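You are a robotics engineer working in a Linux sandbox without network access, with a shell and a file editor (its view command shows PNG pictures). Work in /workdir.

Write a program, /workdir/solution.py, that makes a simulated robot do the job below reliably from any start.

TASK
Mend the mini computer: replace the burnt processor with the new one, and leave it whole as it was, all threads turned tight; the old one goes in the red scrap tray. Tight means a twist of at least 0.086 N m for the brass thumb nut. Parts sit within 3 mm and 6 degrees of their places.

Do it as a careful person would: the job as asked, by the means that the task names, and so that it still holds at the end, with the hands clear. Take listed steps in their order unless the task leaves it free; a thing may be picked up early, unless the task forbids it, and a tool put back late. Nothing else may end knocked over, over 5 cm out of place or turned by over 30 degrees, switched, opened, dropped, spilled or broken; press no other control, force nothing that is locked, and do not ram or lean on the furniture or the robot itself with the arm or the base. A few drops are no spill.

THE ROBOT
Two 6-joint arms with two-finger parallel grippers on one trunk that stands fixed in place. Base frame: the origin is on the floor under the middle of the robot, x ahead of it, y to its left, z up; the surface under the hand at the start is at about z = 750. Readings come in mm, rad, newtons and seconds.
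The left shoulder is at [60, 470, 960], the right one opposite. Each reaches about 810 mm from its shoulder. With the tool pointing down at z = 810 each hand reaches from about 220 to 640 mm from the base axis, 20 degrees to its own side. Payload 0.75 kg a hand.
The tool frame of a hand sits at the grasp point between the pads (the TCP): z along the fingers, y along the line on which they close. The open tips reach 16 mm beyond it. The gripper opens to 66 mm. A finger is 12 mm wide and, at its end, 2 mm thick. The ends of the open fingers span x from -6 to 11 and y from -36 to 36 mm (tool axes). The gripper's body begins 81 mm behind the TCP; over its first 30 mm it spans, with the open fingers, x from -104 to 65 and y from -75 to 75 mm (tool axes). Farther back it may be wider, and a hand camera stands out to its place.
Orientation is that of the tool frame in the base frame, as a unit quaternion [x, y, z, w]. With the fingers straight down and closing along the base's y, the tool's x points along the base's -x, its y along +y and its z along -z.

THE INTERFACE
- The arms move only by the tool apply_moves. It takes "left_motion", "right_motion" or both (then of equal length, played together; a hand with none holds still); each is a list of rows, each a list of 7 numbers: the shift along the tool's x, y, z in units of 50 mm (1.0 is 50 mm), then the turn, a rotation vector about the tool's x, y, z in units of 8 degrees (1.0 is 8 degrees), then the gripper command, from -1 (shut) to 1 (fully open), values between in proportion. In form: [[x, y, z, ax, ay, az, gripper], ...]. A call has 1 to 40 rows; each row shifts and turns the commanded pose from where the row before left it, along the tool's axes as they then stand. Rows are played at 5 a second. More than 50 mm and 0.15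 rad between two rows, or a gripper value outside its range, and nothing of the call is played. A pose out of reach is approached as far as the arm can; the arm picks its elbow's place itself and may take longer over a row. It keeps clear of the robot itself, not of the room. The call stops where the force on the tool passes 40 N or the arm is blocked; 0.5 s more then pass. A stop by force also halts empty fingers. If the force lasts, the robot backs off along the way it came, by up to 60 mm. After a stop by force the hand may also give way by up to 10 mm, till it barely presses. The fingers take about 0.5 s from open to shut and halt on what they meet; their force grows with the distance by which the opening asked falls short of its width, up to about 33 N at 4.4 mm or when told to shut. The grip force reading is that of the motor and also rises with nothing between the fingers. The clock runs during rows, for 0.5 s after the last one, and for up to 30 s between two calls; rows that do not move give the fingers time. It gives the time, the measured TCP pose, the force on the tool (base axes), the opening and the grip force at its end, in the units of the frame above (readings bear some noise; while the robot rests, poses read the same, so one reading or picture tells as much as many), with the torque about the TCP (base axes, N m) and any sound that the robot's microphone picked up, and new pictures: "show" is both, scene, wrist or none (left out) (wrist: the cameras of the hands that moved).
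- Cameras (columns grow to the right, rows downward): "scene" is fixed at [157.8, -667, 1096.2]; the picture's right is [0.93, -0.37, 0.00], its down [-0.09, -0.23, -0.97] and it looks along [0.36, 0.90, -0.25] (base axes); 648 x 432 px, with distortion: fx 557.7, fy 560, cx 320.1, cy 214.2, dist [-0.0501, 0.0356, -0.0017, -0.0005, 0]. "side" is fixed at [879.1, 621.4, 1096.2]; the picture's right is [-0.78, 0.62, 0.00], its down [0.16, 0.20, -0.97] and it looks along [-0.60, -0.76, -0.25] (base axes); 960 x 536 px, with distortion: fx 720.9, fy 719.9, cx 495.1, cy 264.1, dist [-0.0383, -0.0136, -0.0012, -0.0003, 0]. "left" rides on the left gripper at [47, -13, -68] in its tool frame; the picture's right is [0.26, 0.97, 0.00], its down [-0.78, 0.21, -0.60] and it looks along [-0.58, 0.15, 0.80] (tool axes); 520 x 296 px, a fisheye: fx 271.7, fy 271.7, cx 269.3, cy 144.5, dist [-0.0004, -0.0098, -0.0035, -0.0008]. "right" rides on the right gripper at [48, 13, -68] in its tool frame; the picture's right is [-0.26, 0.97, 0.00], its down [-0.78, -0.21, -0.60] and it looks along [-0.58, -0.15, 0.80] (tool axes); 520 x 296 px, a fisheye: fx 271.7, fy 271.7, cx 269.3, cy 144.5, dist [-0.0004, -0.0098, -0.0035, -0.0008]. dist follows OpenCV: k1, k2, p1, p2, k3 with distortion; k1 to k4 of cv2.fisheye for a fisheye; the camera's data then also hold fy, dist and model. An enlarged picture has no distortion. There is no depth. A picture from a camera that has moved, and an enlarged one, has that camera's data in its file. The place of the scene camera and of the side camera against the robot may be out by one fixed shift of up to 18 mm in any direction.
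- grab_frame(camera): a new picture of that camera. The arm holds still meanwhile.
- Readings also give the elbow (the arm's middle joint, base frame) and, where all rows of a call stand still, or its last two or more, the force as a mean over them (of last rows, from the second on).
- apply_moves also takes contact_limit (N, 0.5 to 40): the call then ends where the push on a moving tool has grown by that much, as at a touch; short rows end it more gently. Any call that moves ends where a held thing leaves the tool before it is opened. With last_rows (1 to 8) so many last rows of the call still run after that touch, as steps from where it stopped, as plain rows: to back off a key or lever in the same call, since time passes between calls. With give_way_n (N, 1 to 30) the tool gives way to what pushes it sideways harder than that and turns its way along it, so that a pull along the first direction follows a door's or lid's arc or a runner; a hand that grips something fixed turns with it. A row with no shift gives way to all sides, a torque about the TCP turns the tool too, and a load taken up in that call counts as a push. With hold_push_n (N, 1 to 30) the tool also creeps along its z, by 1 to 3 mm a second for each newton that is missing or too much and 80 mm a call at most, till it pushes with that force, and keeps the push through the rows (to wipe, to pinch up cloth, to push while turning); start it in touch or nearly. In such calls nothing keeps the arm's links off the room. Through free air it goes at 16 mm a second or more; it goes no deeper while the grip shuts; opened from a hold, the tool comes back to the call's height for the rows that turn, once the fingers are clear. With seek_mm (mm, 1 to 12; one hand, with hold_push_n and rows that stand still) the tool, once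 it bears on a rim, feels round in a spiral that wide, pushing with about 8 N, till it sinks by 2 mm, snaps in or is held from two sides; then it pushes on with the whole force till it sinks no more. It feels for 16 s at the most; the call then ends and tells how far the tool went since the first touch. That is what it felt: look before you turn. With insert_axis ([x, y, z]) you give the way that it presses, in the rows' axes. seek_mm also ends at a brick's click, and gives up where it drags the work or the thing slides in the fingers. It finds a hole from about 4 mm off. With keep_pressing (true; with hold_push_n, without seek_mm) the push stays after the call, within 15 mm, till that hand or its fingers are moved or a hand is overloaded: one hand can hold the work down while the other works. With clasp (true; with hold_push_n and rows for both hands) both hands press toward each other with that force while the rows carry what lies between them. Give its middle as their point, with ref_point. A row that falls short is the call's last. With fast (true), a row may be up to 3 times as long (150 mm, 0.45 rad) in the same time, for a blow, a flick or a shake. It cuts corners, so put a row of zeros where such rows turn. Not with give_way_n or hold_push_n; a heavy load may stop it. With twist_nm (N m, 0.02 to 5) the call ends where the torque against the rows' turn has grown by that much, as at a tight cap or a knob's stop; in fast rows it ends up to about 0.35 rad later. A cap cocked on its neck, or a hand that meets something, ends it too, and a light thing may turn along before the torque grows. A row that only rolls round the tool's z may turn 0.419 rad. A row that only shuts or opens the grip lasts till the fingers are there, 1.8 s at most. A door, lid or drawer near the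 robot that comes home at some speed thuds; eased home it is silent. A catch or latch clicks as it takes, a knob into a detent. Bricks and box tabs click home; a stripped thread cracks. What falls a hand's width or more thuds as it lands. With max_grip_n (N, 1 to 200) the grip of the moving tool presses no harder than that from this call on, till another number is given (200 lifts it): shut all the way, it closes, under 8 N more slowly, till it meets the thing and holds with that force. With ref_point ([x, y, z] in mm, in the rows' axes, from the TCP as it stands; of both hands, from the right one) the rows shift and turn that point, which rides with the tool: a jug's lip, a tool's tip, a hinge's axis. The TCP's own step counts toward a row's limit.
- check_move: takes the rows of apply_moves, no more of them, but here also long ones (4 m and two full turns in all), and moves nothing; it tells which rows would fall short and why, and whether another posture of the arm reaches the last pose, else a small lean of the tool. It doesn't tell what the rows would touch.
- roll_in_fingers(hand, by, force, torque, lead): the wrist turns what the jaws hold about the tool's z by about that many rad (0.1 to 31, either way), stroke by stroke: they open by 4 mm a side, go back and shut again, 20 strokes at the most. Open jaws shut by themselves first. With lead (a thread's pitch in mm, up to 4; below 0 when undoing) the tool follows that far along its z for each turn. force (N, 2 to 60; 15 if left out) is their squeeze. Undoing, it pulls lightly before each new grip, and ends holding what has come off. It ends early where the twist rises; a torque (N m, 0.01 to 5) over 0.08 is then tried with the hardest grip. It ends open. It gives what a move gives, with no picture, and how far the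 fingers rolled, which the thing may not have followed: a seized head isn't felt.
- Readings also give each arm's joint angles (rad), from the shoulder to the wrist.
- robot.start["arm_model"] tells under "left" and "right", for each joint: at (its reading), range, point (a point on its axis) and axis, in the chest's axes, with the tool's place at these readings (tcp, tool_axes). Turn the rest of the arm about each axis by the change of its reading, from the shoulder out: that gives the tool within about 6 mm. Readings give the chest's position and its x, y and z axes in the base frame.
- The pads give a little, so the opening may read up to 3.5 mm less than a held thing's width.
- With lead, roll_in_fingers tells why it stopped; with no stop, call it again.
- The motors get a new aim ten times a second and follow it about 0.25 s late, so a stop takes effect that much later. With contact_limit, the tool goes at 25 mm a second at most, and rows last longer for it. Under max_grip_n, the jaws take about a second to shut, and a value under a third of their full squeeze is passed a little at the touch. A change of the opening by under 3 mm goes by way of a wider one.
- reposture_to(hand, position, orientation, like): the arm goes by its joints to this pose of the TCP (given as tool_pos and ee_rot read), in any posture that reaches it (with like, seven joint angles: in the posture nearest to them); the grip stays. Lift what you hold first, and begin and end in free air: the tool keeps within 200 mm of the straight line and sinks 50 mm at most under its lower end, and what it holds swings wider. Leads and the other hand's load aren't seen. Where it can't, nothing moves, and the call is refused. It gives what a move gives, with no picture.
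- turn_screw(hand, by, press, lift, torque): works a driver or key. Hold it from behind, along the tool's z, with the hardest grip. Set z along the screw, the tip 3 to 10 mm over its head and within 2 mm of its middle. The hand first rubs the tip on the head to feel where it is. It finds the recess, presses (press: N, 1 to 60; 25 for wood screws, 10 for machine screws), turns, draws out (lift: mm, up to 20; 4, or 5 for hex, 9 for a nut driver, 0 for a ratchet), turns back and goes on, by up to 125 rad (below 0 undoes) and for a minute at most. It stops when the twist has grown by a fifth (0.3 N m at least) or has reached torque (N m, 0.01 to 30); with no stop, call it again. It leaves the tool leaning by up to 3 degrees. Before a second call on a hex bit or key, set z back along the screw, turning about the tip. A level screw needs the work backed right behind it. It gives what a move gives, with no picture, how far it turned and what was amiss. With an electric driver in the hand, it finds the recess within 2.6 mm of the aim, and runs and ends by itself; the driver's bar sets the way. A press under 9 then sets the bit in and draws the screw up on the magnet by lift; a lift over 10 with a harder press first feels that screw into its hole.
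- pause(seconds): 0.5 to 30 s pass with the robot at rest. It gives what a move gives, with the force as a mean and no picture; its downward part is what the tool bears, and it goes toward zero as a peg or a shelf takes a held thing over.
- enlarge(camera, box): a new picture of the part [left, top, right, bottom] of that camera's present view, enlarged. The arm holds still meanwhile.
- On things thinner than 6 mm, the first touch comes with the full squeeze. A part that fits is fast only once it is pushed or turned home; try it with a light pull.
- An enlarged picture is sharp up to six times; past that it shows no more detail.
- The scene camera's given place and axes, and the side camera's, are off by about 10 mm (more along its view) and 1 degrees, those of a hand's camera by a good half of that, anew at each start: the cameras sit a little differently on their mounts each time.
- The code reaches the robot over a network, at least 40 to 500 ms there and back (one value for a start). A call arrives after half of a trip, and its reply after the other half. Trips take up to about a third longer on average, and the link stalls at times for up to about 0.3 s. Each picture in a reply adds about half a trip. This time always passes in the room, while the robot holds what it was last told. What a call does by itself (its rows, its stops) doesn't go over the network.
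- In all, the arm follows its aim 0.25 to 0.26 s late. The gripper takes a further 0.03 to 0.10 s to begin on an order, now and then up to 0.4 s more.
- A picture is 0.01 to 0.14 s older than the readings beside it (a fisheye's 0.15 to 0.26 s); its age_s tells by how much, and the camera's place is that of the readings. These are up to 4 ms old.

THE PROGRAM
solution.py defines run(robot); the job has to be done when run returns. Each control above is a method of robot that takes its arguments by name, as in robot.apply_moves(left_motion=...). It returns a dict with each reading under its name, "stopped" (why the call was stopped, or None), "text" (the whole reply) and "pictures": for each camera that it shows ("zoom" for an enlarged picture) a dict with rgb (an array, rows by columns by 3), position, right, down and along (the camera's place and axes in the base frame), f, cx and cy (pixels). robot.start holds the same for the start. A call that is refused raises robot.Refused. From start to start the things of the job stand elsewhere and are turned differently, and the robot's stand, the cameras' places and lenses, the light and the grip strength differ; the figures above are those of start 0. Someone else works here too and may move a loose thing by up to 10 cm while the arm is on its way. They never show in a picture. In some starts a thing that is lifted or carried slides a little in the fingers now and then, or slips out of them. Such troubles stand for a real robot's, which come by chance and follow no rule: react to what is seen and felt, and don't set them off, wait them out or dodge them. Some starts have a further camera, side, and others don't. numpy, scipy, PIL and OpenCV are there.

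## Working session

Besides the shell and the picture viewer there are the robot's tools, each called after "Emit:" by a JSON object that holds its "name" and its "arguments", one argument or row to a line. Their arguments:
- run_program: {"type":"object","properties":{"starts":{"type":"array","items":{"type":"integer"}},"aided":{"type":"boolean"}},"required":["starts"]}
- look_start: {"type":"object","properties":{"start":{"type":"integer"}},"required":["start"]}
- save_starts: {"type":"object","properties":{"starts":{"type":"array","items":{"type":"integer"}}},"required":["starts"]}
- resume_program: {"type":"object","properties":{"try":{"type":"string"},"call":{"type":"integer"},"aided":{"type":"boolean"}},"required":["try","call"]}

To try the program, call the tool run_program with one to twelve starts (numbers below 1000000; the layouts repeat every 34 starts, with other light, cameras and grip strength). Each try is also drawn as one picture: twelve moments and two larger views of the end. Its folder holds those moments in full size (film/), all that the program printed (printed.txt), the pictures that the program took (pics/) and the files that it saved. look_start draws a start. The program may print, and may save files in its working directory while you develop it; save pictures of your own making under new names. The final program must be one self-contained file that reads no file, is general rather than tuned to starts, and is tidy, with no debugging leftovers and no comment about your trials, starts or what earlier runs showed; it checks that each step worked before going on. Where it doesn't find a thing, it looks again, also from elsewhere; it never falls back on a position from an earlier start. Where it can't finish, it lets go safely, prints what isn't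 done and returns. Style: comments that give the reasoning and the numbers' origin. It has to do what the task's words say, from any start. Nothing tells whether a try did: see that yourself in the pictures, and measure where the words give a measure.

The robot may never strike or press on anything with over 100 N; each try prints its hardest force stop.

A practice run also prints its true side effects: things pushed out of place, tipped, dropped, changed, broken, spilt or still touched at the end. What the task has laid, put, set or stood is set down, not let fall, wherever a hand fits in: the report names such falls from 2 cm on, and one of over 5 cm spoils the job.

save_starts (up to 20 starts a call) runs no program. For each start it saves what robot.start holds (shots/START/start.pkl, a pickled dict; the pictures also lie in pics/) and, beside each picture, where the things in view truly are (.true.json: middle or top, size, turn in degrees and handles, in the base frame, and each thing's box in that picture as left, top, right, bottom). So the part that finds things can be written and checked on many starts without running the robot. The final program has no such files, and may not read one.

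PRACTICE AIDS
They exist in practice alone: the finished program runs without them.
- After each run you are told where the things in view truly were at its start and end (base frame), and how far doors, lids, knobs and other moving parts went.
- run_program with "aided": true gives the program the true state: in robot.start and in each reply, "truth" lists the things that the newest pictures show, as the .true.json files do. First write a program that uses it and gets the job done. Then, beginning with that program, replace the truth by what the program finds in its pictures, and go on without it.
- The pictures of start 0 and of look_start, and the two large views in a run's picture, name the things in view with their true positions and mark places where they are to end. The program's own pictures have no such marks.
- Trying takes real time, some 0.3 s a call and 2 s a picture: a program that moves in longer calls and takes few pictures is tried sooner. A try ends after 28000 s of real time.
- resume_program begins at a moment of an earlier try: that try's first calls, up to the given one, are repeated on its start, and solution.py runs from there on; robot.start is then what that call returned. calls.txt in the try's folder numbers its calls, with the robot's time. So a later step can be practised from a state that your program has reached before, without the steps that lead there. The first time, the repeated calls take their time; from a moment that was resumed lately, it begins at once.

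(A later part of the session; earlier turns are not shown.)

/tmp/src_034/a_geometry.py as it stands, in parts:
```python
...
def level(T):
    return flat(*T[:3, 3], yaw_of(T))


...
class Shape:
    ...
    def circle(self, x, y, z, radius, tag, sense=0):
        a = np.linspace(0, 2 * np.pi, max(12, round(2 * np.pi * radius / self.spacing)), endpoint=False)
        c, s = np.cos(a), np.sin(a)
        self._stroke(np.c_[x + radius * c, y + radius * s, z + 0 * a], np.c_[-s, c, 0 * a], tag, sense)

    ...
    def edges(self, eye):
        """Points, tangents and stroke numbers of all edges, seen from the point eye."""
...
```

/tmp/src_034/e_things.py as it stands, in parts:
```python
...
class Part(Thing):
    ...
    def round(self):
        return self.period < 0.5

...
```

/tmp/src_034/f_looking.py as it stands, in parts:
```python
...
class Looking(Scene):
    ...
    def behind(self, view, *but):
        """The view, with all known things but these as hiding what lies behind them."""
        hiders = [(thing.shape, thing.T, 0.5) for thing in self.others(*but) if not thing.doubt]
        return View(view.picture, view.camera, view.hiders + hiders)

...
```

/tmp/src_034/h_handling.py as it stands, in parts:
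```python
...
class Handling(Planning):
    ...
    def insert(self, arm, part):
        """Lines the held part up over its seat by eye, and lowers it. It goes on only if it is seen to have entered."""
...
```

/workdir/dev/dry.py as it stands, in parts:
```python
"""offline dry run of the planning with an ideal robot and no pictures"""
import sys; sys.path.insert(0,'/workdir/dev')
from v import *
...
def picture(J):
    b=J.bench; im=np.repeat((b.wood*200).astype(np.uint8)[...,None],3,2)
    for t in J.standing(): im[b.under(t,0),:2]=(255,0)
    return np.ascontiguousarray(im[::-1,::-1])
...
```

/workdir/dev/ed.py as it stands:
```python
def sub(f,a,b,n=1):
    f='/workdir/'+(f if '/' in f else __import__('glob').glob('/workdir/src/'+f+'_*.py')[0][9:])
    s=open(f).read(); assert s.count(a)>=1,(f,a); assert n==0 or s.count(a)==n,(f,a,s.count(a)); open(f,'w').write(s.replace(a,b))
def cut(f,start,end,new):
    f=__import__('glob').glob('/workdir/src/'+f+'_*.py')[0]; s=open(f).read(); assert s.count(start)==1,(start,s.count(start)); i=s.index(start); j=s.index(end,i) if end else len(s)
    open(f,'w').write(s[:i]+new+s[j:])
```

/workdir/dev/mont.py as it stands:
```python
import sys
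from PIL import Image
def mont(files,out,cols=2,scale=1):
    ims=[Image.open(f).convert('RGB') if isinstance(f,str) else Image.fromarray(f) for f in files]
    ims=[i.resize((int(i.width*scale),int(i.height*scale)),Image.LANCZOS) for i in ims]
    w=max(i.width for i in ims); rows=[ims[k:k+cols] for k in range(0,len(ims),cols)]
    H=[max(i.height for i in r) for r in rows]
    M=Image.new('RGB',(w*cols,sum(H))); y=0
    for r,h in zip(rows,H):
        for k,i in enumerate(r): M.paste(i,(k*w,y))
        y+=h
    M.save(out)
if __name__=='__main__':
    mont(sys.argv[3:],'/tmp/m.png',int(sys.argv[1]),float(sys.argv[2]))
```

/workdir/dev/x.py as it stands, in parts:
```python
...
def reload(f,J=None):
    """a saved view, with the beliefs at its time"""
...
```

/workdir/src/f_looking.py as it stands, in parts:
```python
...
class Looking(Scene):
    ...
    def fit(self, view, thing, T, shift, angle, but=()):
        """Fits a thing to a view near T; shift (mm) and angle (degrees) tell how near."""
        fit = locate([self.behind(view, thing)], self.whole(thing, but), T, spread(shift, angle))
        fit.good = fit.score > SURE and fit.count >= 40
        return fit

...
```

```bash
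cd /workdir; python dev/mont.py 3 1.1 runs/034_start227/{650,653,667}_v.jpg; grep -n "clamp bar" runs/034_start227/log.txt | sed -n '1,24p' | cut -c1-170; sed -n '1093,1125p' runs/034_start227/log.txt | cut -c1-170
```

```text
680:=== step 5 take out the clamp bar call 427 t 666.6
681:> 427 t667 attempt take_out clamp bar
682: > 427 t667 park L clamp bar
683:  > 427 t667 take L clamp bar
686:   429 fit clamp bar 0.65/266  [-0.3 -0.2  2. ] [ 0.9 -0.9 -0.8]  SEAT [-0.3 -0.2  2. ] tilt 1.3 yaw -0.8 0.0s
694:   436 fit clamp bar 0.69/244  [ 0.2  0.2 -1.1] [0.3 0.7 0.5]  SEAT [-0.1 -0.   0.9] tilt 0.7 yaw -0.3 0.1s
697:   438 fit clamp bar 0.67/243  [ 0.2  0.  -0.2] [ 0.5 -0.2 -0.2]  SEAT [0.1 0.  0.7] tilt 0.6 yaw -0.5 0.1s
701:   443 fit clamp bar 0.66/79  [-0.6 -0.  -0.8] [-0.3 -1.1 -0.1] hand [  6.2  -0.  -18.9] [-0.3 -0.9 -0.1] SEAT [-0.5  0.9 25.1] tilt 1.3 yaw -0.3 0.1s
702:  > 443 t685 set_down L clamp bar parking
703:   > 443 t685 parking L clamp bar
706:   445 fit clamp bar 0.75/80  [ 0.4  0.2 -0.3] [-0.5 -1.8 -0.4] hand [  6.6   0.2 -19.2] [-0.5 -2.7 -0.4] 0.1s
708:   > 448 t692 let_go L clamp bar None
711:    451 fit clamp bar 0.63/250  [ 0.2 -0.4  2. ] [ 0.5 -0.4  0.3]  0.2s
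1004:=== step 11 put in the clamp bar call 648 t 1027.2
1005:> 648 t1027 attempt put_in clamp bar
1006: > 648 t1027 take L clamp bar
1008:  650 fit clamp bar 0.62/248  [-0.8 -0.2 -0.4] [ 0.6 -0.3  0.1]  0.1s
1011:  653 fit clamp bar 0.56/262 BAD [ 0.6  0.4 -0.4] [ 0.2 -0.2 -0.2]  0.2s
1012:  653 fit clamp bar 0.75/263  [ 0.9  1.7 -3.5] [ 6.2 -3.  -0.8]  0.5s
1020:  TROUBLE the fingers didn't get down beside the clamp bar
1021: PRINT Setback: the fingers didn't get down beside the clamp bar.
1022: > 660 t1042 recover clamp bar
1028:  > 665 t1048 refind L clamp bar
1030:   667 fit clamp bar 0.87/280  [-0.2 -0.4 -0.2] [ 2.1 -0.6  0.1]  0.1s
 > 715 t1124 recover clamp bar
  717 move [412.  494.8 786.7]@4 err [-2.6  0.2 -0.2] [-0.1  0.3  0.2] F [3.2, 0.8, -6.8]
  > 717 t1126 refind L computer
   718 move [392.4 175.9 929.3]@-38 err [-0.4  2.1  1.4] [ 1.3 -1.2  0.5] F [-9.3, 7.4, -2.2]
   719 grip 66.0 -> 66.0 0.0 moved [ 0.  -0.5  0.6]
   720 fit computer 0.89/1163  [ 0.4 -0.8  0.3] [-0.   0.1  0. ] at [435.2 176.5 749.9]@-65 0.2s
  > 720 t1130 refind L clamp bar
   721 move [397.9 476.2 863.1]@5 err [ 3.5 -0.8  1. ] [-0.2 -0.   0. ] F [10.7, 0.3, -2.4]
   722 fit clamp bar 0.70/288  [-1.  -1.   1.5] [ 1.1 -1.   0.4]  0.2s
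 > 722 t1133 take L clamp bar
  723 move [411.1 497.1 792. ]@5 err [-0.6  0.2 -0.2] [-0.2 -0.1 -0. ] F [1.7, 0.4, 4.4]
  724 fit clamp bar 0.64/262  [ 1.1 -0.5  1.1] [ 0.5 -0.2  0.1]  0.1s
  725 move [412.8 497.3 775.2]@5 err [ 0.3 -1.3 -0.1] [-0.3 -0.2  0.1] F [-6.1, -1.3, 4.4]
  726 fit clamp bar 0.57/262  [0.4 0.3 0.2] [ 0.4 -0.5  0.1]  0.1s
  727 move [413.1 497.7 767. ]@5 err [-0.3 -0.8  0.9] [-0.2 -0.2  0. ] F [2.8, -0.2, 4.7]
  728 grip 0 -> 10.9 28.4 moved [-0.4  0.3 -0.7]
  729 move [412.4 497.2 779.1]@5 err [-1.   0.6 -1.3] [0.1 0.5 0.2] F [-0.3, 1.1, -8.9] gap 10.9
  730 fit clamp bar 0.77/84  [-0.2  0.2  0.2] [-0.8 -1.8 -0.3] hand [  7.7   0.2 -17.7] [-0.8 -1.7 -0.3] 0.1s
 > 730 t1141 insert L clamp bar
  731 move [431.8 182.7 847.3]@-64 err [-0.4  4.5  0.3] [ 1.3 -0.8  0.3] F [-9.0, 7.3, 0.5] gap 10.9
  732 fit computer 0.98/218  [-0.1  0.5 -0.8] [-0.1  0.1  0.1] at [435.7 176.8 749.1]@-64 0.2s
  732 fit clamp bar 0.60/84  [ 0.2  0.1 -0.1] [-0.3  1.6 -0.2] hand [  7.9   0.1 -17.8] [-0.3 -0.1 -0.2] SEAT [-4.3  1.3 33.4] tilt 2.9 yaw 0.4 0.0s
  733 move [432.3 183.6 836.4]@-64 err [ 2.2  1.7 -0.5] [ 1.  -0.6 -0.2] F [-1.1, 0.7, 4.1] gap 10.9
  734 move [432.3 183.6 836.4]@-64 err [-0.2  2.1 -2.7] [ 0.5 -0.2 -0.2] F [12.2, -8.9, -3.5] gap 10.9
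  735 move [432.3 183.6 836.4]@-64 err [ 1.1  1.  -0.4] [ 0.5 -0.2 -0.1] F [0.8, -1.8, -6.7] gap 10.9
  736 move [432.3 183.6 836.4]@-64 err [ 0.4  0.  -0.4] [ 0.  -0.   0.1] F [11.9, -9.2, -4.7] gap 10.9
  737 fit computer 0.98/199  [-0.3 -0.4 -0.3] [-0.1  0.2 -0.2] at [435.2 176.9 748.8]@-65 0.2s
  737 fit clamp bar 0.64/84  [-0.1  0.  -0. ] [-0.2  0.7 -0.1] hand [  7.8   0.  -17.8] [-0.2  0.6 -0.1] SEAT [ 0.3  0.7 22.3] tilt 0.7 yaw 0.3 0.1s
  738 move [431.9 183.9 828.1]@-65 err [ 0.6 -0.6  1.4] [ 0.2 -0.3  0.1] F [2.1, -0.5, 4.0] gap 10.9
  739 fit computer 0.98/177  [0.2 0.3 0.2] [0.  0.2 0. ] at [435.5 176.8 749. ]@-65 0.2s
  739 fit clamp bar 0.71/84  [ 0.1  0.  -0.2] [-0.3  0.2 -0.2] hand [  7.9   0.  -18.1] [-0.3  0.8 -0.2] SEAT [ 0.7  0.3 15.4] tilt 0.3 yaw 0.1 0.1s
  740 move [432.  183.9 811. ]@-64 err [1.4 0.2 2.9] [-0.1 -0.6  0.1] F [2.9, -1.3, 8.5] gap 10.9
  741 fit computer 0.96/169  [0.1 0.9 0.6] [-0.1  0.1  0.1] at [436.3 177.1 749.7]@-65 0.1s
```

View /tmp/m.png

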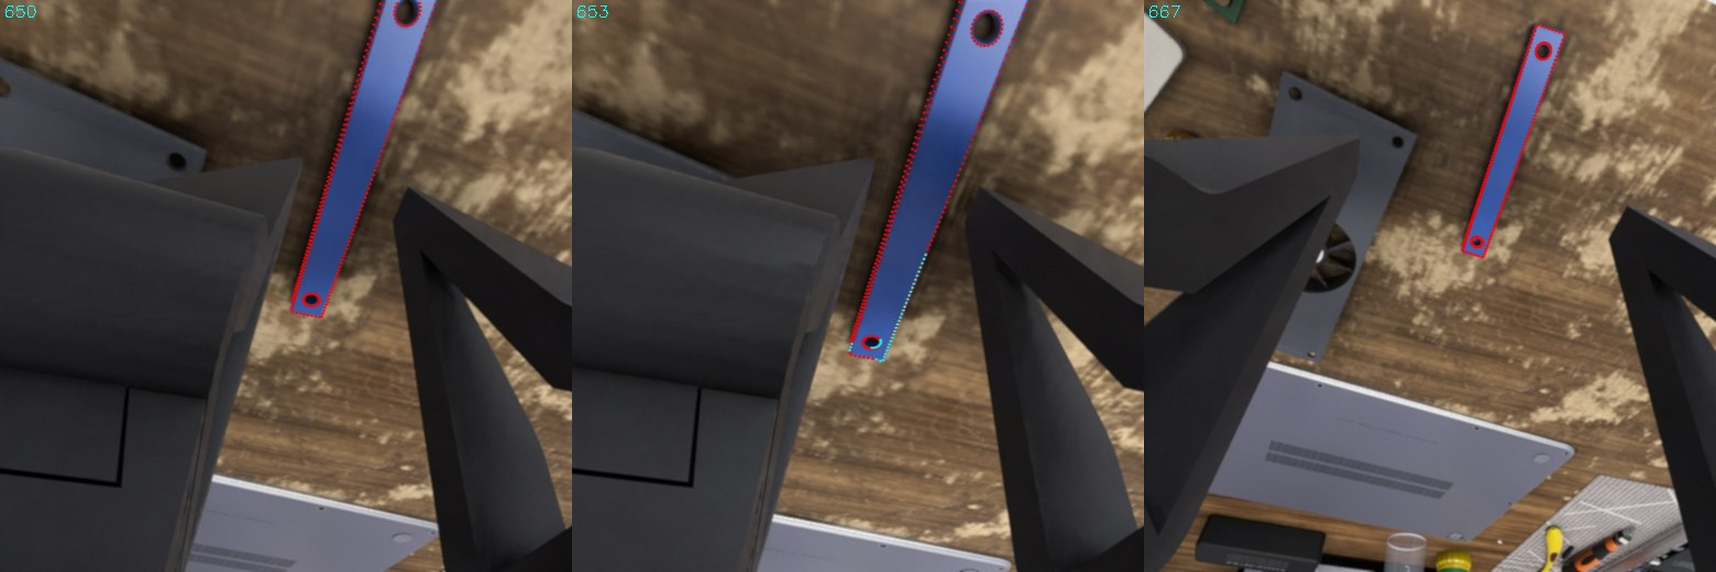

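```bash
cd /workdir; export OMP_NUM_THREADS=1 OPENBLAS_NUM_THREADS=1; cat > /tmp/bar.py <<'E'
import sys; sys.path.insert(0,'/workdir/dev')
from x import *
ims=[]
for f in ('034_start227/653','034_start227/443','034_start221/568'):
    J,view,d=reload('/workdir/runs/'+f+'_v.pkl'); b=J.bar
    T=b.T if isinstance(b.carrier,Arm) else level(b.T)
    fit=J.fit(view,b,T,(3,3,1.5),(.6,.6,2)); v=J.behind(view,b)
    st,P,px,n,rate,sc=v.edges(b.shape,fit.T); print(f,fit.score,fit.count,len(st))
    if len(st)==fit.count:
        for s in np.unique(st): print('  ',s,b.shape.tags[s],(st==s).sum(),P[st==s].mean(0),fit.found[st==s].mean().round(2))
    c=px.mean(0).astype(int); im=(255*(view.picture.rgb/255.)**.7).astype(np.uint8); x0,y0=np.clip(c-75,0,370)
    z=cv2.resize(im[y0:y0+150,x0:x0+150],None,fx=4,fy=4,interpolation=cv2.INTER_CUBIC)
    for p in px[::3]: cv2.circle(z,tuple(int(a) for a in (p-(x0,y0)+.5)*4),1,(255,0,0),-1)
    ims.append(z)
cv2.imwrite('/tmp/m.png',np.hstack(ims)[...,::-1])
E
python /tmp/bar.py; grep -h "fit clamp bar" runs/03[34]_start*/log.txt | awk '{split($5,a,"/"); k=($0~/hand/)?"hand":($0~/SEAT/)?"seat":"bench"; print k, int(a[1]*20)/20}' | sort | uniq -c | awk '{printf "%s:%s:%s  ",$2,$3,$1}'
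```

```text
034_start227/653 0.5583880086690868 262 263
034_start227/443 0.6673591609554083 83 83
   0 bar 21 [-30.72  -6.     5.5 ] 0.24
   2 bar 23 [-32.22   6.     5.5 ] 0.97
   4 bar 22 [-29.97  -6.     0.3 ] 0.88
   8 hole 17 [-44.96   0.28   6.  ] 0.51
034_start221/568 0.6909566691453601 205 170
bench:0.55:4  bench:0.6:6  bench:0.65:15  bench:0.7:20  bench:0.75:16  bench:0.8:10  bench:0.85:15  bench:0.9:1  hand:0.55:1  hand:0.6:9  hand:0.65:33  hand:0.7:63  hand:0.75:43  hand:0.8:25  hand:0.85:15  hand:0.9:2  seat:0.65:8  seat:0.7:24  seat:0.75:24  seat:0.8:11  seat:0.85:9  
```

View /tmp/m.png

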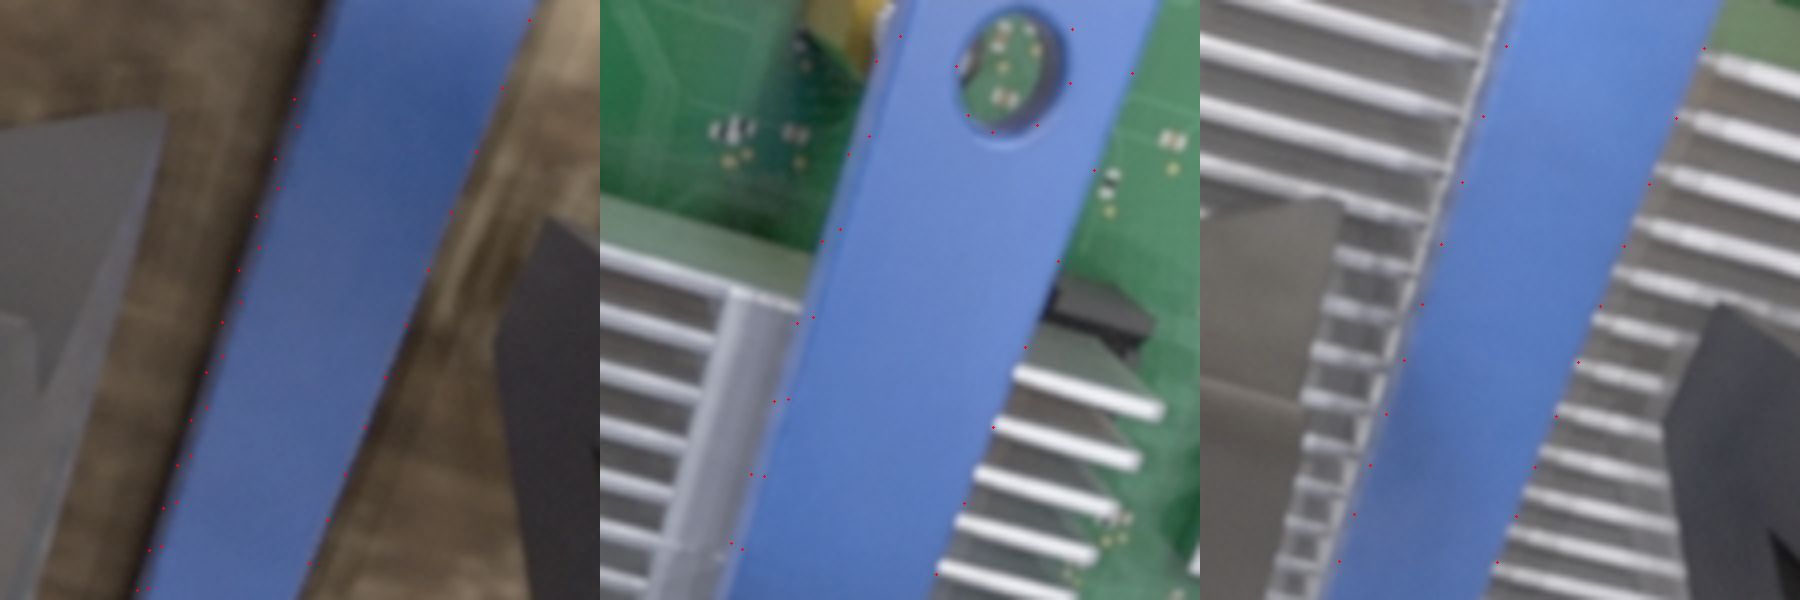

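```bash
cd /workdir; python - <<'E'
import sys; sys.path.insert(0,'dev')
from ed import *
sub('f','''        fit.good = fit.score > SURE and fit.count >= 40
''','''        # A side of the bar is mostly seen at such a slant that its two edges show as one.
        fit.good = fit.score > SURE - 0.08 * (thing is self.bar) and fit.count >= 40
''')
E
for s in 219; do grep -n "calibrate\|offsets" runs/034_start$s/log.txt | head -4 | cut -c1-150; awk '/=== step 17/,/=== step 18/' runs/034_start$s/log.txt | cut -c1-150 | grep -v "grip\|refind" | head -90; done
```

```text
18: > 8 t8 calibrate L 3
29:  offsets [-0.03 -0.05  0.22 -0.78  1.03 -2.12] [473.1 -58.4 749.7]@-95
103: > 64 t93 calibrate L 0.70
115:  offsets [-0.03  0.08  0.02 -0.91  1.09 -1.93] [405.1  72.6 749.8]@-98
=== step 17 slide the computer back call 604 t 932.8
> 604 t933 attempt slide_back
 > 604 t933 slide [558.6 -57.1 749.8]@-79
  605 move [324.6 187.6 811.6]@-103 err [-3.  -2.6  2.9] [-0.3 -0.6 -0.1] F [2.5, -2.0, 4.8]
  606 fit computer 0.75/632  [-0.4 -1.1 -0.2] [-0.1  0.2 -0. ] at [371.7  99.6 749.6]@-103 0.5s
  607 move [322.4 182.3 794.5]@-103 err [-2.7 -2.3 -0.5] [-0.1 -0.1 -0.2] F [-4.8, 3.9, 4.6]
  608 move [322.4 182.3 794.5]@-103 err [ 1.  -0.6 -0.5] [-0.2 -0.4 -0.3] F [-7.2, 5.1, 2.3]
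  609 fit computer 0.73/645  [-0.6  0.2  0.6] [ 0.   0.3 -0.1] at [372.  100.1 750.3]@-103 0.5s
  ## 612 apply_moves {} ['stopped in row 3 (left hand): the force on the tool passed its limit at 40 N (the readings are from after the stop); the com
  612 move [340.5 157.8 781.7]@-100 err [-12.   13.6   2.4] [ 0.5  0.3 -1.7] F [12.4, -12.9, -5.7] gap 2.5
  TROUBLE the left arm was stopped: stopped in row 3 (left hand): the force on the tool passed its limit at 40 N (the readings are from after the stop
 PRINT Setback: the left arm was stopped: stopped in row 3 (left hand): the force on the tool passed its limit at 40 N (the readings are from after th
 > 612 t944 recover
  615 move [326.5 180.4 802.5]@-103 err [-1.8  7.8 -1.2] [ 0.4  0.2 -1.7] F [7.5, -6.8, -8.4]
   616 move [334.3 117.1 936.8]@-50 err [-3.8  0.1 -3.7] [ 0.6  0.3 -0.4] F [-7.8, 10.4, -2.2]
   618 fit computer 0.89/1098  [ 0.   0.1 -0.8] [-0.1 -0.   0.1] at [378.7  94.6 749. ]@-102 0.3s
 > 618 t953 slide [534.7 -61.4 749.8]@-96
  619 move [328.7 178.9 811.3]@-102 err [ 1.9 -1.2  0.5] [-0.2 -0.3 -0.7] F [2.2, -1.1, 4.4]
  620 fit computer 0.77/619  [-0.2 -0.8  0.6] [-0.1  0.4 -0.1] at [378.   94.9 749.6]@-102 0.6s
  621 move [327.  174.3 795. ]@-102 err [1.  0.7 0.8] [-0.3 -0.  -0.2] F [2.1, -0.8, 4.7]
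  622 fit computer 0.74/651  [0.6 0.9 0.4] [0.1 0.2 0. ] at [378.8  94.1 750.1]@-102 0.6s
  ## 625 apply_moves {} ['stopped in row 4 (left hand): the force on the tool passed its limit at 40 N (the readings are from after the stop); the com
  625 move [346.3 150.8 781.2]@-101 err [-13.1  14.1   1.9] [ 0.5  0.6 -0.5] F [12.2, -13.1, -4.3] gap 2.9
  TROUBLE the left arm was stopped: stopped in row 4 (left hand): the force on the tool passed its limit at 40 N (the readings are from after the stop
 PRINT Setback: the left arm was stopped: stopped in row 4 (left hand): the force on the tool passed its limit at 40 N (the readings are from after th
 > 625 t964 recover
  628 move [330.6 171.9 803.2]@-102 err [-1.5 -0.6  1.9] [0.2 0.5 0.8] F [5.9, -5.3, -7.4]
   629 move [340.1 110.7 936.8]@-50 err [ 1.1 -1.5 -1.6] [-0.2  0.  -0.2] F [-8.3, 10.8, -1.9]
   631 fit computer 0.89/1079  [ 0.4 -0.7 -0.4] [ 0. -0.  0.] at [383.8  88.  749.4]@-102 0.3s
 > 631 t973 slide [545.8 -50.  749.8]@-84
  632 move [333.1 172.  811.5]@-102 err [2.8 1.8 0.7] [-0.2 -0.4 -0.6] F [-1.9, 2.7, 2.4]
  633 fit computer 0.80/602  [-1.4 -0.3 -0. ] [-0.2  0.4 -0. ] at [383.7  89.3 749.4]@-102 0.5s
  634 move [332.3 168.4 794.9]@-102 err [-0.5  1.  -0.3] [ 0.   0.2 -0.4] F [-6.2, 5.7, 3.9]
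  635 fit computer 0.74/643  [ 0.5 -0.   0.4] [-0.1  0.3 -0. ] at [383.6  88.9 749.8]@-102 0.5s
  638 move [350.1 144.2 782. ]@-99 err [-5.2  4.7  1. ] [ 0.8  0.8 -1. ] F [-16.3, 18.3, 14.4] gap 2.8
  639 move [367.9 124.3 783. ]@-97 err [-5.1  4.   0.7] [ 0.5  0.7 -1.4] F [-15.0, 18.6, 13.0] gap 2.8
  640 move [385.8 104.3 783.3]@-95 err [-6.5  3.1 -0.8] [ 0.8  0.6 -1.1] F [-16.3, 17.4, 11.4] gap 2.8
  641 move [403.8  84.2 784.8]@-93 err [-7.6  3.  -1.7] [ 0.6  0.7 -1.4] F [-17.4, 18.2, 10.4] gap 2.8
  642 move [421.9  64.  785.8]@-90 err [-8.4  0.4 -2.1] [ 0.7  1.  -0.4] F [-17.2, 18.5, 8.6] gap 2.8
  643 move [440.1  43.7 786.2]@-88 err [-8.   1.6 -3.6] [ 1.   1.  -0.8] F [-17.5, 19.5, 8.5] gap 2.8
  644 move [458.4  23.3 786.5]@-86 err [-7.5  1.6 -3.6] [ 0.7  1.  -0.8] F [-20.4, 20.3, 9.4] gap 2.8
  645 move [476.9   2.8 786.5]@-84 err [-8.7  1.7 -3.4] [ 0.4  1.  -0.4] F [-23.5, 23.3, 9.2] gap 2.8
  647 move [472.2   3.9 826.1]@-83 err [ -2.2   3.2 -10.9] [0.4 1.  0.5] F [0.9, -2.2, -8.3]
  648 fit computer 0.88/580  [-0.4  1.2 -0.7] [-0.2  0.2 -0.4] at [540.3 -50.8 749.1]@-84 0.5s
 > 648 t999 slide [474.3 -56.8 749.8]@-96
  649 move [467.3  14.3 811.8]@-84 err [-1.8  0.2 -4.4] [ 0.1 -0.  -0.1] F [18.2, -18.3, -4.3]
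  650 fit computer 0.89/665  [0.1 0.3 0.6] [-0.1  0.2  0.1] at [540.6 -50.8 749.7]@-84 0.5s
  651 move [467.9   9.5 794.9]@-84 err [ 0.6 -3.5  4.6] [-0.5 -0.6  0.2] F [-8.6, 9.6, 3.3]
  652 move [467.9   9.5 794.9]@-84 err [-2.1 -0.7 -2.5] [-0.1  0.2 -0.4] F [-6.1, 5.6, 2.9]
  653 move [467.9   9.5 794.9]@-84 err [-0.1 -1.2  2.1] [-0.  -0.2 -0.1] F [-2.0, 1.4, -6.3]
  654 fit computer 0.86/650  [-0.7  0.4  0. ] [-0.1  0.3 -0. ] at [540.8 -50.2 749.7]@-84 0.5s
  655 move [468.1  10.2 794.9]@-84 err [-0.9 -1.1 -1.4] [-0.1 -0.1  0. ] F [19.2, -19.4, -5.7]
  656 fit computer 0.85/644  [-0.1 -0.1 -0.3] [-0.1  0.3  0. ] at [540.7 -50.  749.4]@-84 0.6s
  659 move [450.1   9.2 781.3]@-88 err [12.2  3.7  1.8] [-0.6 -0.5  2.4] F [22.7, -21.2, -6.4] gap 2.7
  660 move [431.2  11.4 781.6]@-92 err [18.9 10.5  1.4] [-0.5 -0.1  4.2] F [11.8, -7.8, -8.6] gap 2.7
  661 move [412.5  13.3 782.2]@-96 err [25.1 14.3  1. ] [-0.4  0.   5. ] F [21.0, -14.3, -7.7] gap 3.3
  663 move [429.2  21.9 827.2]@-95 err [-15.  -12.5  -1.5] [ 0.1  0.1 -2.1] F [1.3, -2.0, -6.7]
  664 fit computer 0.86/200  [-3.2  2.  -0.4] [0.5 0.2 4. ] at [503.3 -34.6 749.5]@-87 0.2s
 > 664 t1019 slide [473.3 -58.6 749.8]@-93
  665 move [433.6  22.2 811.1]@-87 err [-0.3  0.5  0.1] [-0.2  0.1 -0. ] F [-13.1, 17.1, 0.9]
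  666 fit computer 0.90/679  [ 1.  -0.1 -0. ] [-0.2  0.2  0.2] at [503.3 -35.6 749.4]@-87 0.6s
  667 move [434.2  21.1 793.8]@-87 err [ 0.3 -2.   0.8] [-0.5 -0.4  0.2] F [-12.7, 14.4, 2.7]
  668 move [434.2  21.1 793.8]@-87 err [ 0.8 -1.1 -0. ] [-0.3 -0.2 -0.3] F [-14.9, 16.8, 1.2]
  669 fit computer 0.89/603  [-0.3  0.4  0.1] [-0.   0.2 -0.1] at [503.7 -35.2 749.5]@-87 0.5s
  672 move [420.8  10.5 780.2]@-90 err [13.8  9.8  1.3] [-0.2 -0.4  2.6] F [21.1, -21.7, -3.8] gap 2.6
  673 move [407.2   0.9 781.1]@-93 err [14.2  9.5  0.4] [-0.  -0.3  4.1] F [3.4, 1.5, -8.0] gap 3.8
  675 move [416.7   6.4 824.8]@-92 err [-8.9 -7.7 -2. ] [ 0.   0.2 -1.1] F [2.3, -1.8, -7.1]
  676 fit computer 0.89/327  [-6.5  6.3 -0. ] [0.1 0.2 6.6] at [495.  -40.3 749.8]@-83 0.2s
 > 676 t1035 slide [471.  -58.3 749.8]@-95
  677 move [421.4  10.6 812. ]@-83 err [ 0.3  0.5 -1.2] [ 0.2 -0.1  0. ] F [-7.6, 10.8, 1.7]
  678 fit computer 0.89/669  [ 0.9 -1.2 -0.4] [-0.2  0.2 -0.1] at [494.  -41.3 749.4]@-83 0.5s
  679 move [420.6   9.8 793.8]@-83 err [ 0.2 -0.8  2.3] [-0.3 -0.1  0.1] F [2.1, -2.4, 3.9]
  680 fit computer 0.91/613  [-0.  -0.1 -0.3] [-0.1  0.1 -0.1] at [493.8 -41.3 749.1]@-83 0.6s
  683 move [413.3   6.5 780.4]@-89 err [7.5 2.9 0.8] [-0.4 -0.4  3.8] F [19.0, -22.2, -6.9] gap 3.1
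  684 move [406.6   3.4 782. ]@-95 err [12.4  8.9 -0.6] [ 0.1 -0.2  4.2] F [4.8, -1.8, -9.9] gap 4.0
  686 move [414.    8.3 825.4]@-94 err [-8.3 -6.4 -1.3] [ 0.1  0.3 -0.9] F [1.6, -0.9, -7.2]
  687 fit computer 0.63/382  [-1.7  7.7 -5.5] [ 0.  -0.1  6.7] at [492.6 -45.5 744.4]@-84 0.2s
 PRINT Setback: the computer isn't back in its place.
 > 687 t1048 recover
  689 move [405.9   1.5 845.8]@-95 err [-0.1  0.4 -0.3] [0.1 0.1 0. ] F [2.0, -3.2, -7.4]
   690 move [432.1  -3.4 921.1]@-50 err [-1.1 -1.6  3.3] [-0.1  0.3 -0.1] F [12.1, -14.8, -0.3]
   692 fit computer 0.88/1077  [-5.3 -1.9  5.1] [-0.   0.1  0. ] at [490.1 -40.4 749.5]@-84 0.2s
 > 692 t1054 slide [472.1 -58.4 749.8]@-96
  693 move [417.5  12.1 811.6]@-84 err [-0.5  2.2  2.2] [0.3 0.  0.1] F [1.6, -2.3, 4.8]
  694 fit computer 0.89/685  [0.4 0.2 0.6] [-0.2  0.1  0. ] at [490.3 -40.8 750.1]@-84 0.6s
  695 move [417.8  11.6 794.3]@-84 err [-1.1  1.4 -2.7] [ 0.2  0.2 -0. ] F [-10.3, 13.3, 2.5]
  696 fit computer 0.91/585  [-0.4  0.1 -0.6] [ 0.1  0.2 -0.1] at [490.4 -40.4 749.5]@-84 0.5s
  699 move [414.1   9.6 780.1]@-89 err [4.2 3.7 1.7] [-0.1 -0.3  3.6] F [16.9, -18.6, -5.1] gap 2.9
  700 move [410.1   5.7 780.6]@-95 err [7.7 6.8 0.9] [-0.3 -0.2  4.2] F [-7.1, 12.0, 4.9] gap 4.1
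  702 move [415.3   9.7 824.5]@-95 err [-4.8 -3.9 -1.2] [-0.3 -0.1 -0.6] F [1.7, -1.5, -7.7]
```

```bash
cd /workdir; awk '/=== step 1 /,/=== step 2 /' runs/034_start219/log.txt | cut -c1-150 | head -50; python dev/mont.py 3 1 runs/034_start219/{648,664,692}_v.jpg; cp /tmp/m.png /tmp/m1.png; ls runs/034_start219/film | head -20
```

```text
=== step 1 bring the computer within reach call 32 t 44.6
> 32 t45 attempt bring_near
 > 32 t45 work_place
 < work_place [443.1  31.6 749.7]@-137
 > 32 t45 work_place but=(chip rest)
 < work_place [413.1  85.6 749.7]@-95
 > 32 t45 take L chip rest
  33 move [409.2 173.7 805.9]@-121 err [-1.6  0.3  1.4] [-0.   0.  -0.2] F [2.5, -0.6, 4.1]
  34 fit chip rest 0.95/368  [ 1.6 -0.5 -0.1] [-0.  -0.1 -0. ]  0.1s
  35 move [410.  174.7 787.7]@-121 err [-2.  -0.6 -1.6] [-0.2  0.3  0. ] F [-1.2, 0.8, 4.3]
  36 move [410.  174.7 787.7]@-121 err [ 1.  -1.2  1. ] [-0.2 -0.3 -0.2] F [0.5, 0.0, -7.9]
  37 fit chip rest 0.95/368  [-0.   0.3 -0.4] [ 0.1 -0.  -0.1]  0.2s
  40 grip 0 -> 59.1 33.4 moved [ 0.8 -0.6  0. ]
  41 move [410.3 174.2 777.7]@-121 err [-0.1 -0.3 -1. ] [-0.1 -0.  -0. ] F [0.8, -1.0, -9.0] gap 58.6
  42 fit chip rest 0.89/345  [-0.3  0.3 -0.3] [-0.6  0.1 -0. ] hand [ -2.8  -0.3 -15.2] [ -0.1  -1.  180. ] 0.1s
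 > 42 t60 set_down L chip rest <lambda>
  > 42 t60 parking L chip rest [413.1  85.6 749.7]@-95
  < parking [408.  236.  749.7]@146
  43 move [410.6 234.8 790.8]@-34 err [-0.9 -1.2  0.7] [-0.3 -0.1 -0.1] F [10.8, -8.2, -5.6] gap 58.6
  44 fit chip rest 0.82/345  [-0.   0.3 -0. ] [-0.7  0.   0. ] hand [ -2.8  -0.3 -15.2] [   0.2    1.1 -180. ] 0.1s
  45 move [410.6 234.8 769.8]@-34 err [-2.1  0.7 -2.4] [ 0.2  0.5 -0.2] F [-2.3, 0.2, 4.5] gap 58.6
  > 46 t67 let_go L chip rest None
   47 grip 66 -> 65.8 0.1 moved [-0.9 -2.8  0.4]
   48 move [411.5 230.8 797.4]@-33 err [2.3 0.  1.4] [-0.2 -0.3  0.4] F [1.1, -0.1, -7.2]
   49 fit chip rest 0.93/368  [-0.1  0.2  0.4] [-0.5  0.1 -0.1]  0.1s
 > 49 t70 slide [413.1  85.6 749.7]@-95
  50 move [412.6   7.8 811.7]@-95 err [-1.4 -2.  -1.6] [ 0.4 -0.4 -0.1] F [-12.4, 16.3, 1.1]
  51 fit computer 0.90/665  [ 0.4 -0.4 -0.3] [-0.1  0.1 -0. ] at [472.6 -58.8 749.3]@-95 0.5s
  52 move [412.3   7.3 793.6]@-95 err [0.6 0.4 1. ] [ 0.2 -0.4 -0.3] F [-0.2, -1.5, 5.0]
  53 fit computer 0.89/609  [ 0.4 -0.1 -0.1] [-0.   0.1  0. ] at [472.5 -59.2 749.3]@-95 0.5s
  55 grip 0 -> 2.8 33.2 moved [ 0.  -0.7  0.6]
  56 move [402.9  32.9 779.6]@-95 err [-1.5 -6.5  2.2] [-0.7 -0.2 -1. ] F [17.3, -23.4, -6.9] gap 2.8
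  57 move [392.8  57.6 779.4]@-95 err [-3.9 -8.5  2.6] [-0.8 -0.6 -1.5] F [14.2, -20.6, -6.8] gap 2.8
  58 move [382.6  82.4 779.2]@-95 err [-5.4 -9.8  3.1] [-1.  -0.8 -2. ] F [12.4, -20.3, -7.3] gap 2.8
  59 move [372.5 107.1 778.7]@-95 err [ -5.6 -11.    3.2] [-0.7 -0.5 -2.4] F [9.5, -17.8, -7.3] gap 2.8
  60 move [362.3 131.9 778.7]@-95 err [ -6.5 -11.9   3.9] [-1.  -0.8 -2.2] F [9.8, -17.6, -6.7] gap 2.8
  61 move [352.2 156.6 778. ]@-95 err [ -4.9 -12.7   4.5] [-1.  -0.8 -2.6] F [8.4, -15.1, -6.7] gap 2.8
  62 grip 14 -> 13.8 0.7 moved [ 5.1  9.  -0.7]
  63 move [352.4 153.  824.8]@-96 err [0.9 2.7 0.6] [-0.1  0.1  0.3] F [0.0, -0.6, -7.8]
  64 fit computer 0.84/581  [ 0.9  0.1 -0. ] [-0.  -0.1 -0.4] at [403.9  72.5 749.7]@-98 0.2s
 > 64 t93 calibrate L 0.70
  65 move [340.  105.7 987. ]@-49 err [-0.1  1.9 -1.3] [0.4 0.1 0.6] F [0.8, -2.3, -5.9]
  66 grip 66.0 -> 66.1 0.0 moved [-0.   0.   0.9]
  67 fit computer 0.90/1182  [-0.1 -0.5 -0.4] [-0.  -0.  -0.1] at [403.4  72.7 749.2]@-99 0.4s
  68 move [385.9  54.4 937.4]@1 err [1.1 0.1 1. ] [ 0.1 -0.2  0.1] F [-14.5, 17.8, -4.4]
  69 fit computer 0.92/965  [1.  1.2 0.8] [-0.1 -0.3  0.1] at [404.8  72.1 750.4]@-98 0.7s
  70 move [404.9 148.5 919.6]@-104 err [-0.6  0.5  0.5] [-0.2 -0.1  0.3] F [10.8, -9.1, -1.5]
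  71 fit computer 0.90/1148  [-0.2  0.5  0.5] [-0.   0.1 -0.1] at [405.8  73.1 749.9]@-98 0.5s
  72 move [363.6 102.5 876.5]@-49 err [-0.3  0.1 -0.2] [ 0.2 -0.  -0.1] F [9.0, -10.2, -2.5]
  73 fit computer 0.82/681  [ 0.4 -1.   0. ] [ 0.   0.1 -0.1] at [404.2  72.7 749.6]@-98 0.6s
00_0s.png
01_50s.png
02_86s.png
03_146s.png
04_239s.png
05_332s.png
06_518s.png
07_673s.png
08_835s.png
09_1032s.png
10_1205s.png
11_1474s.png
```

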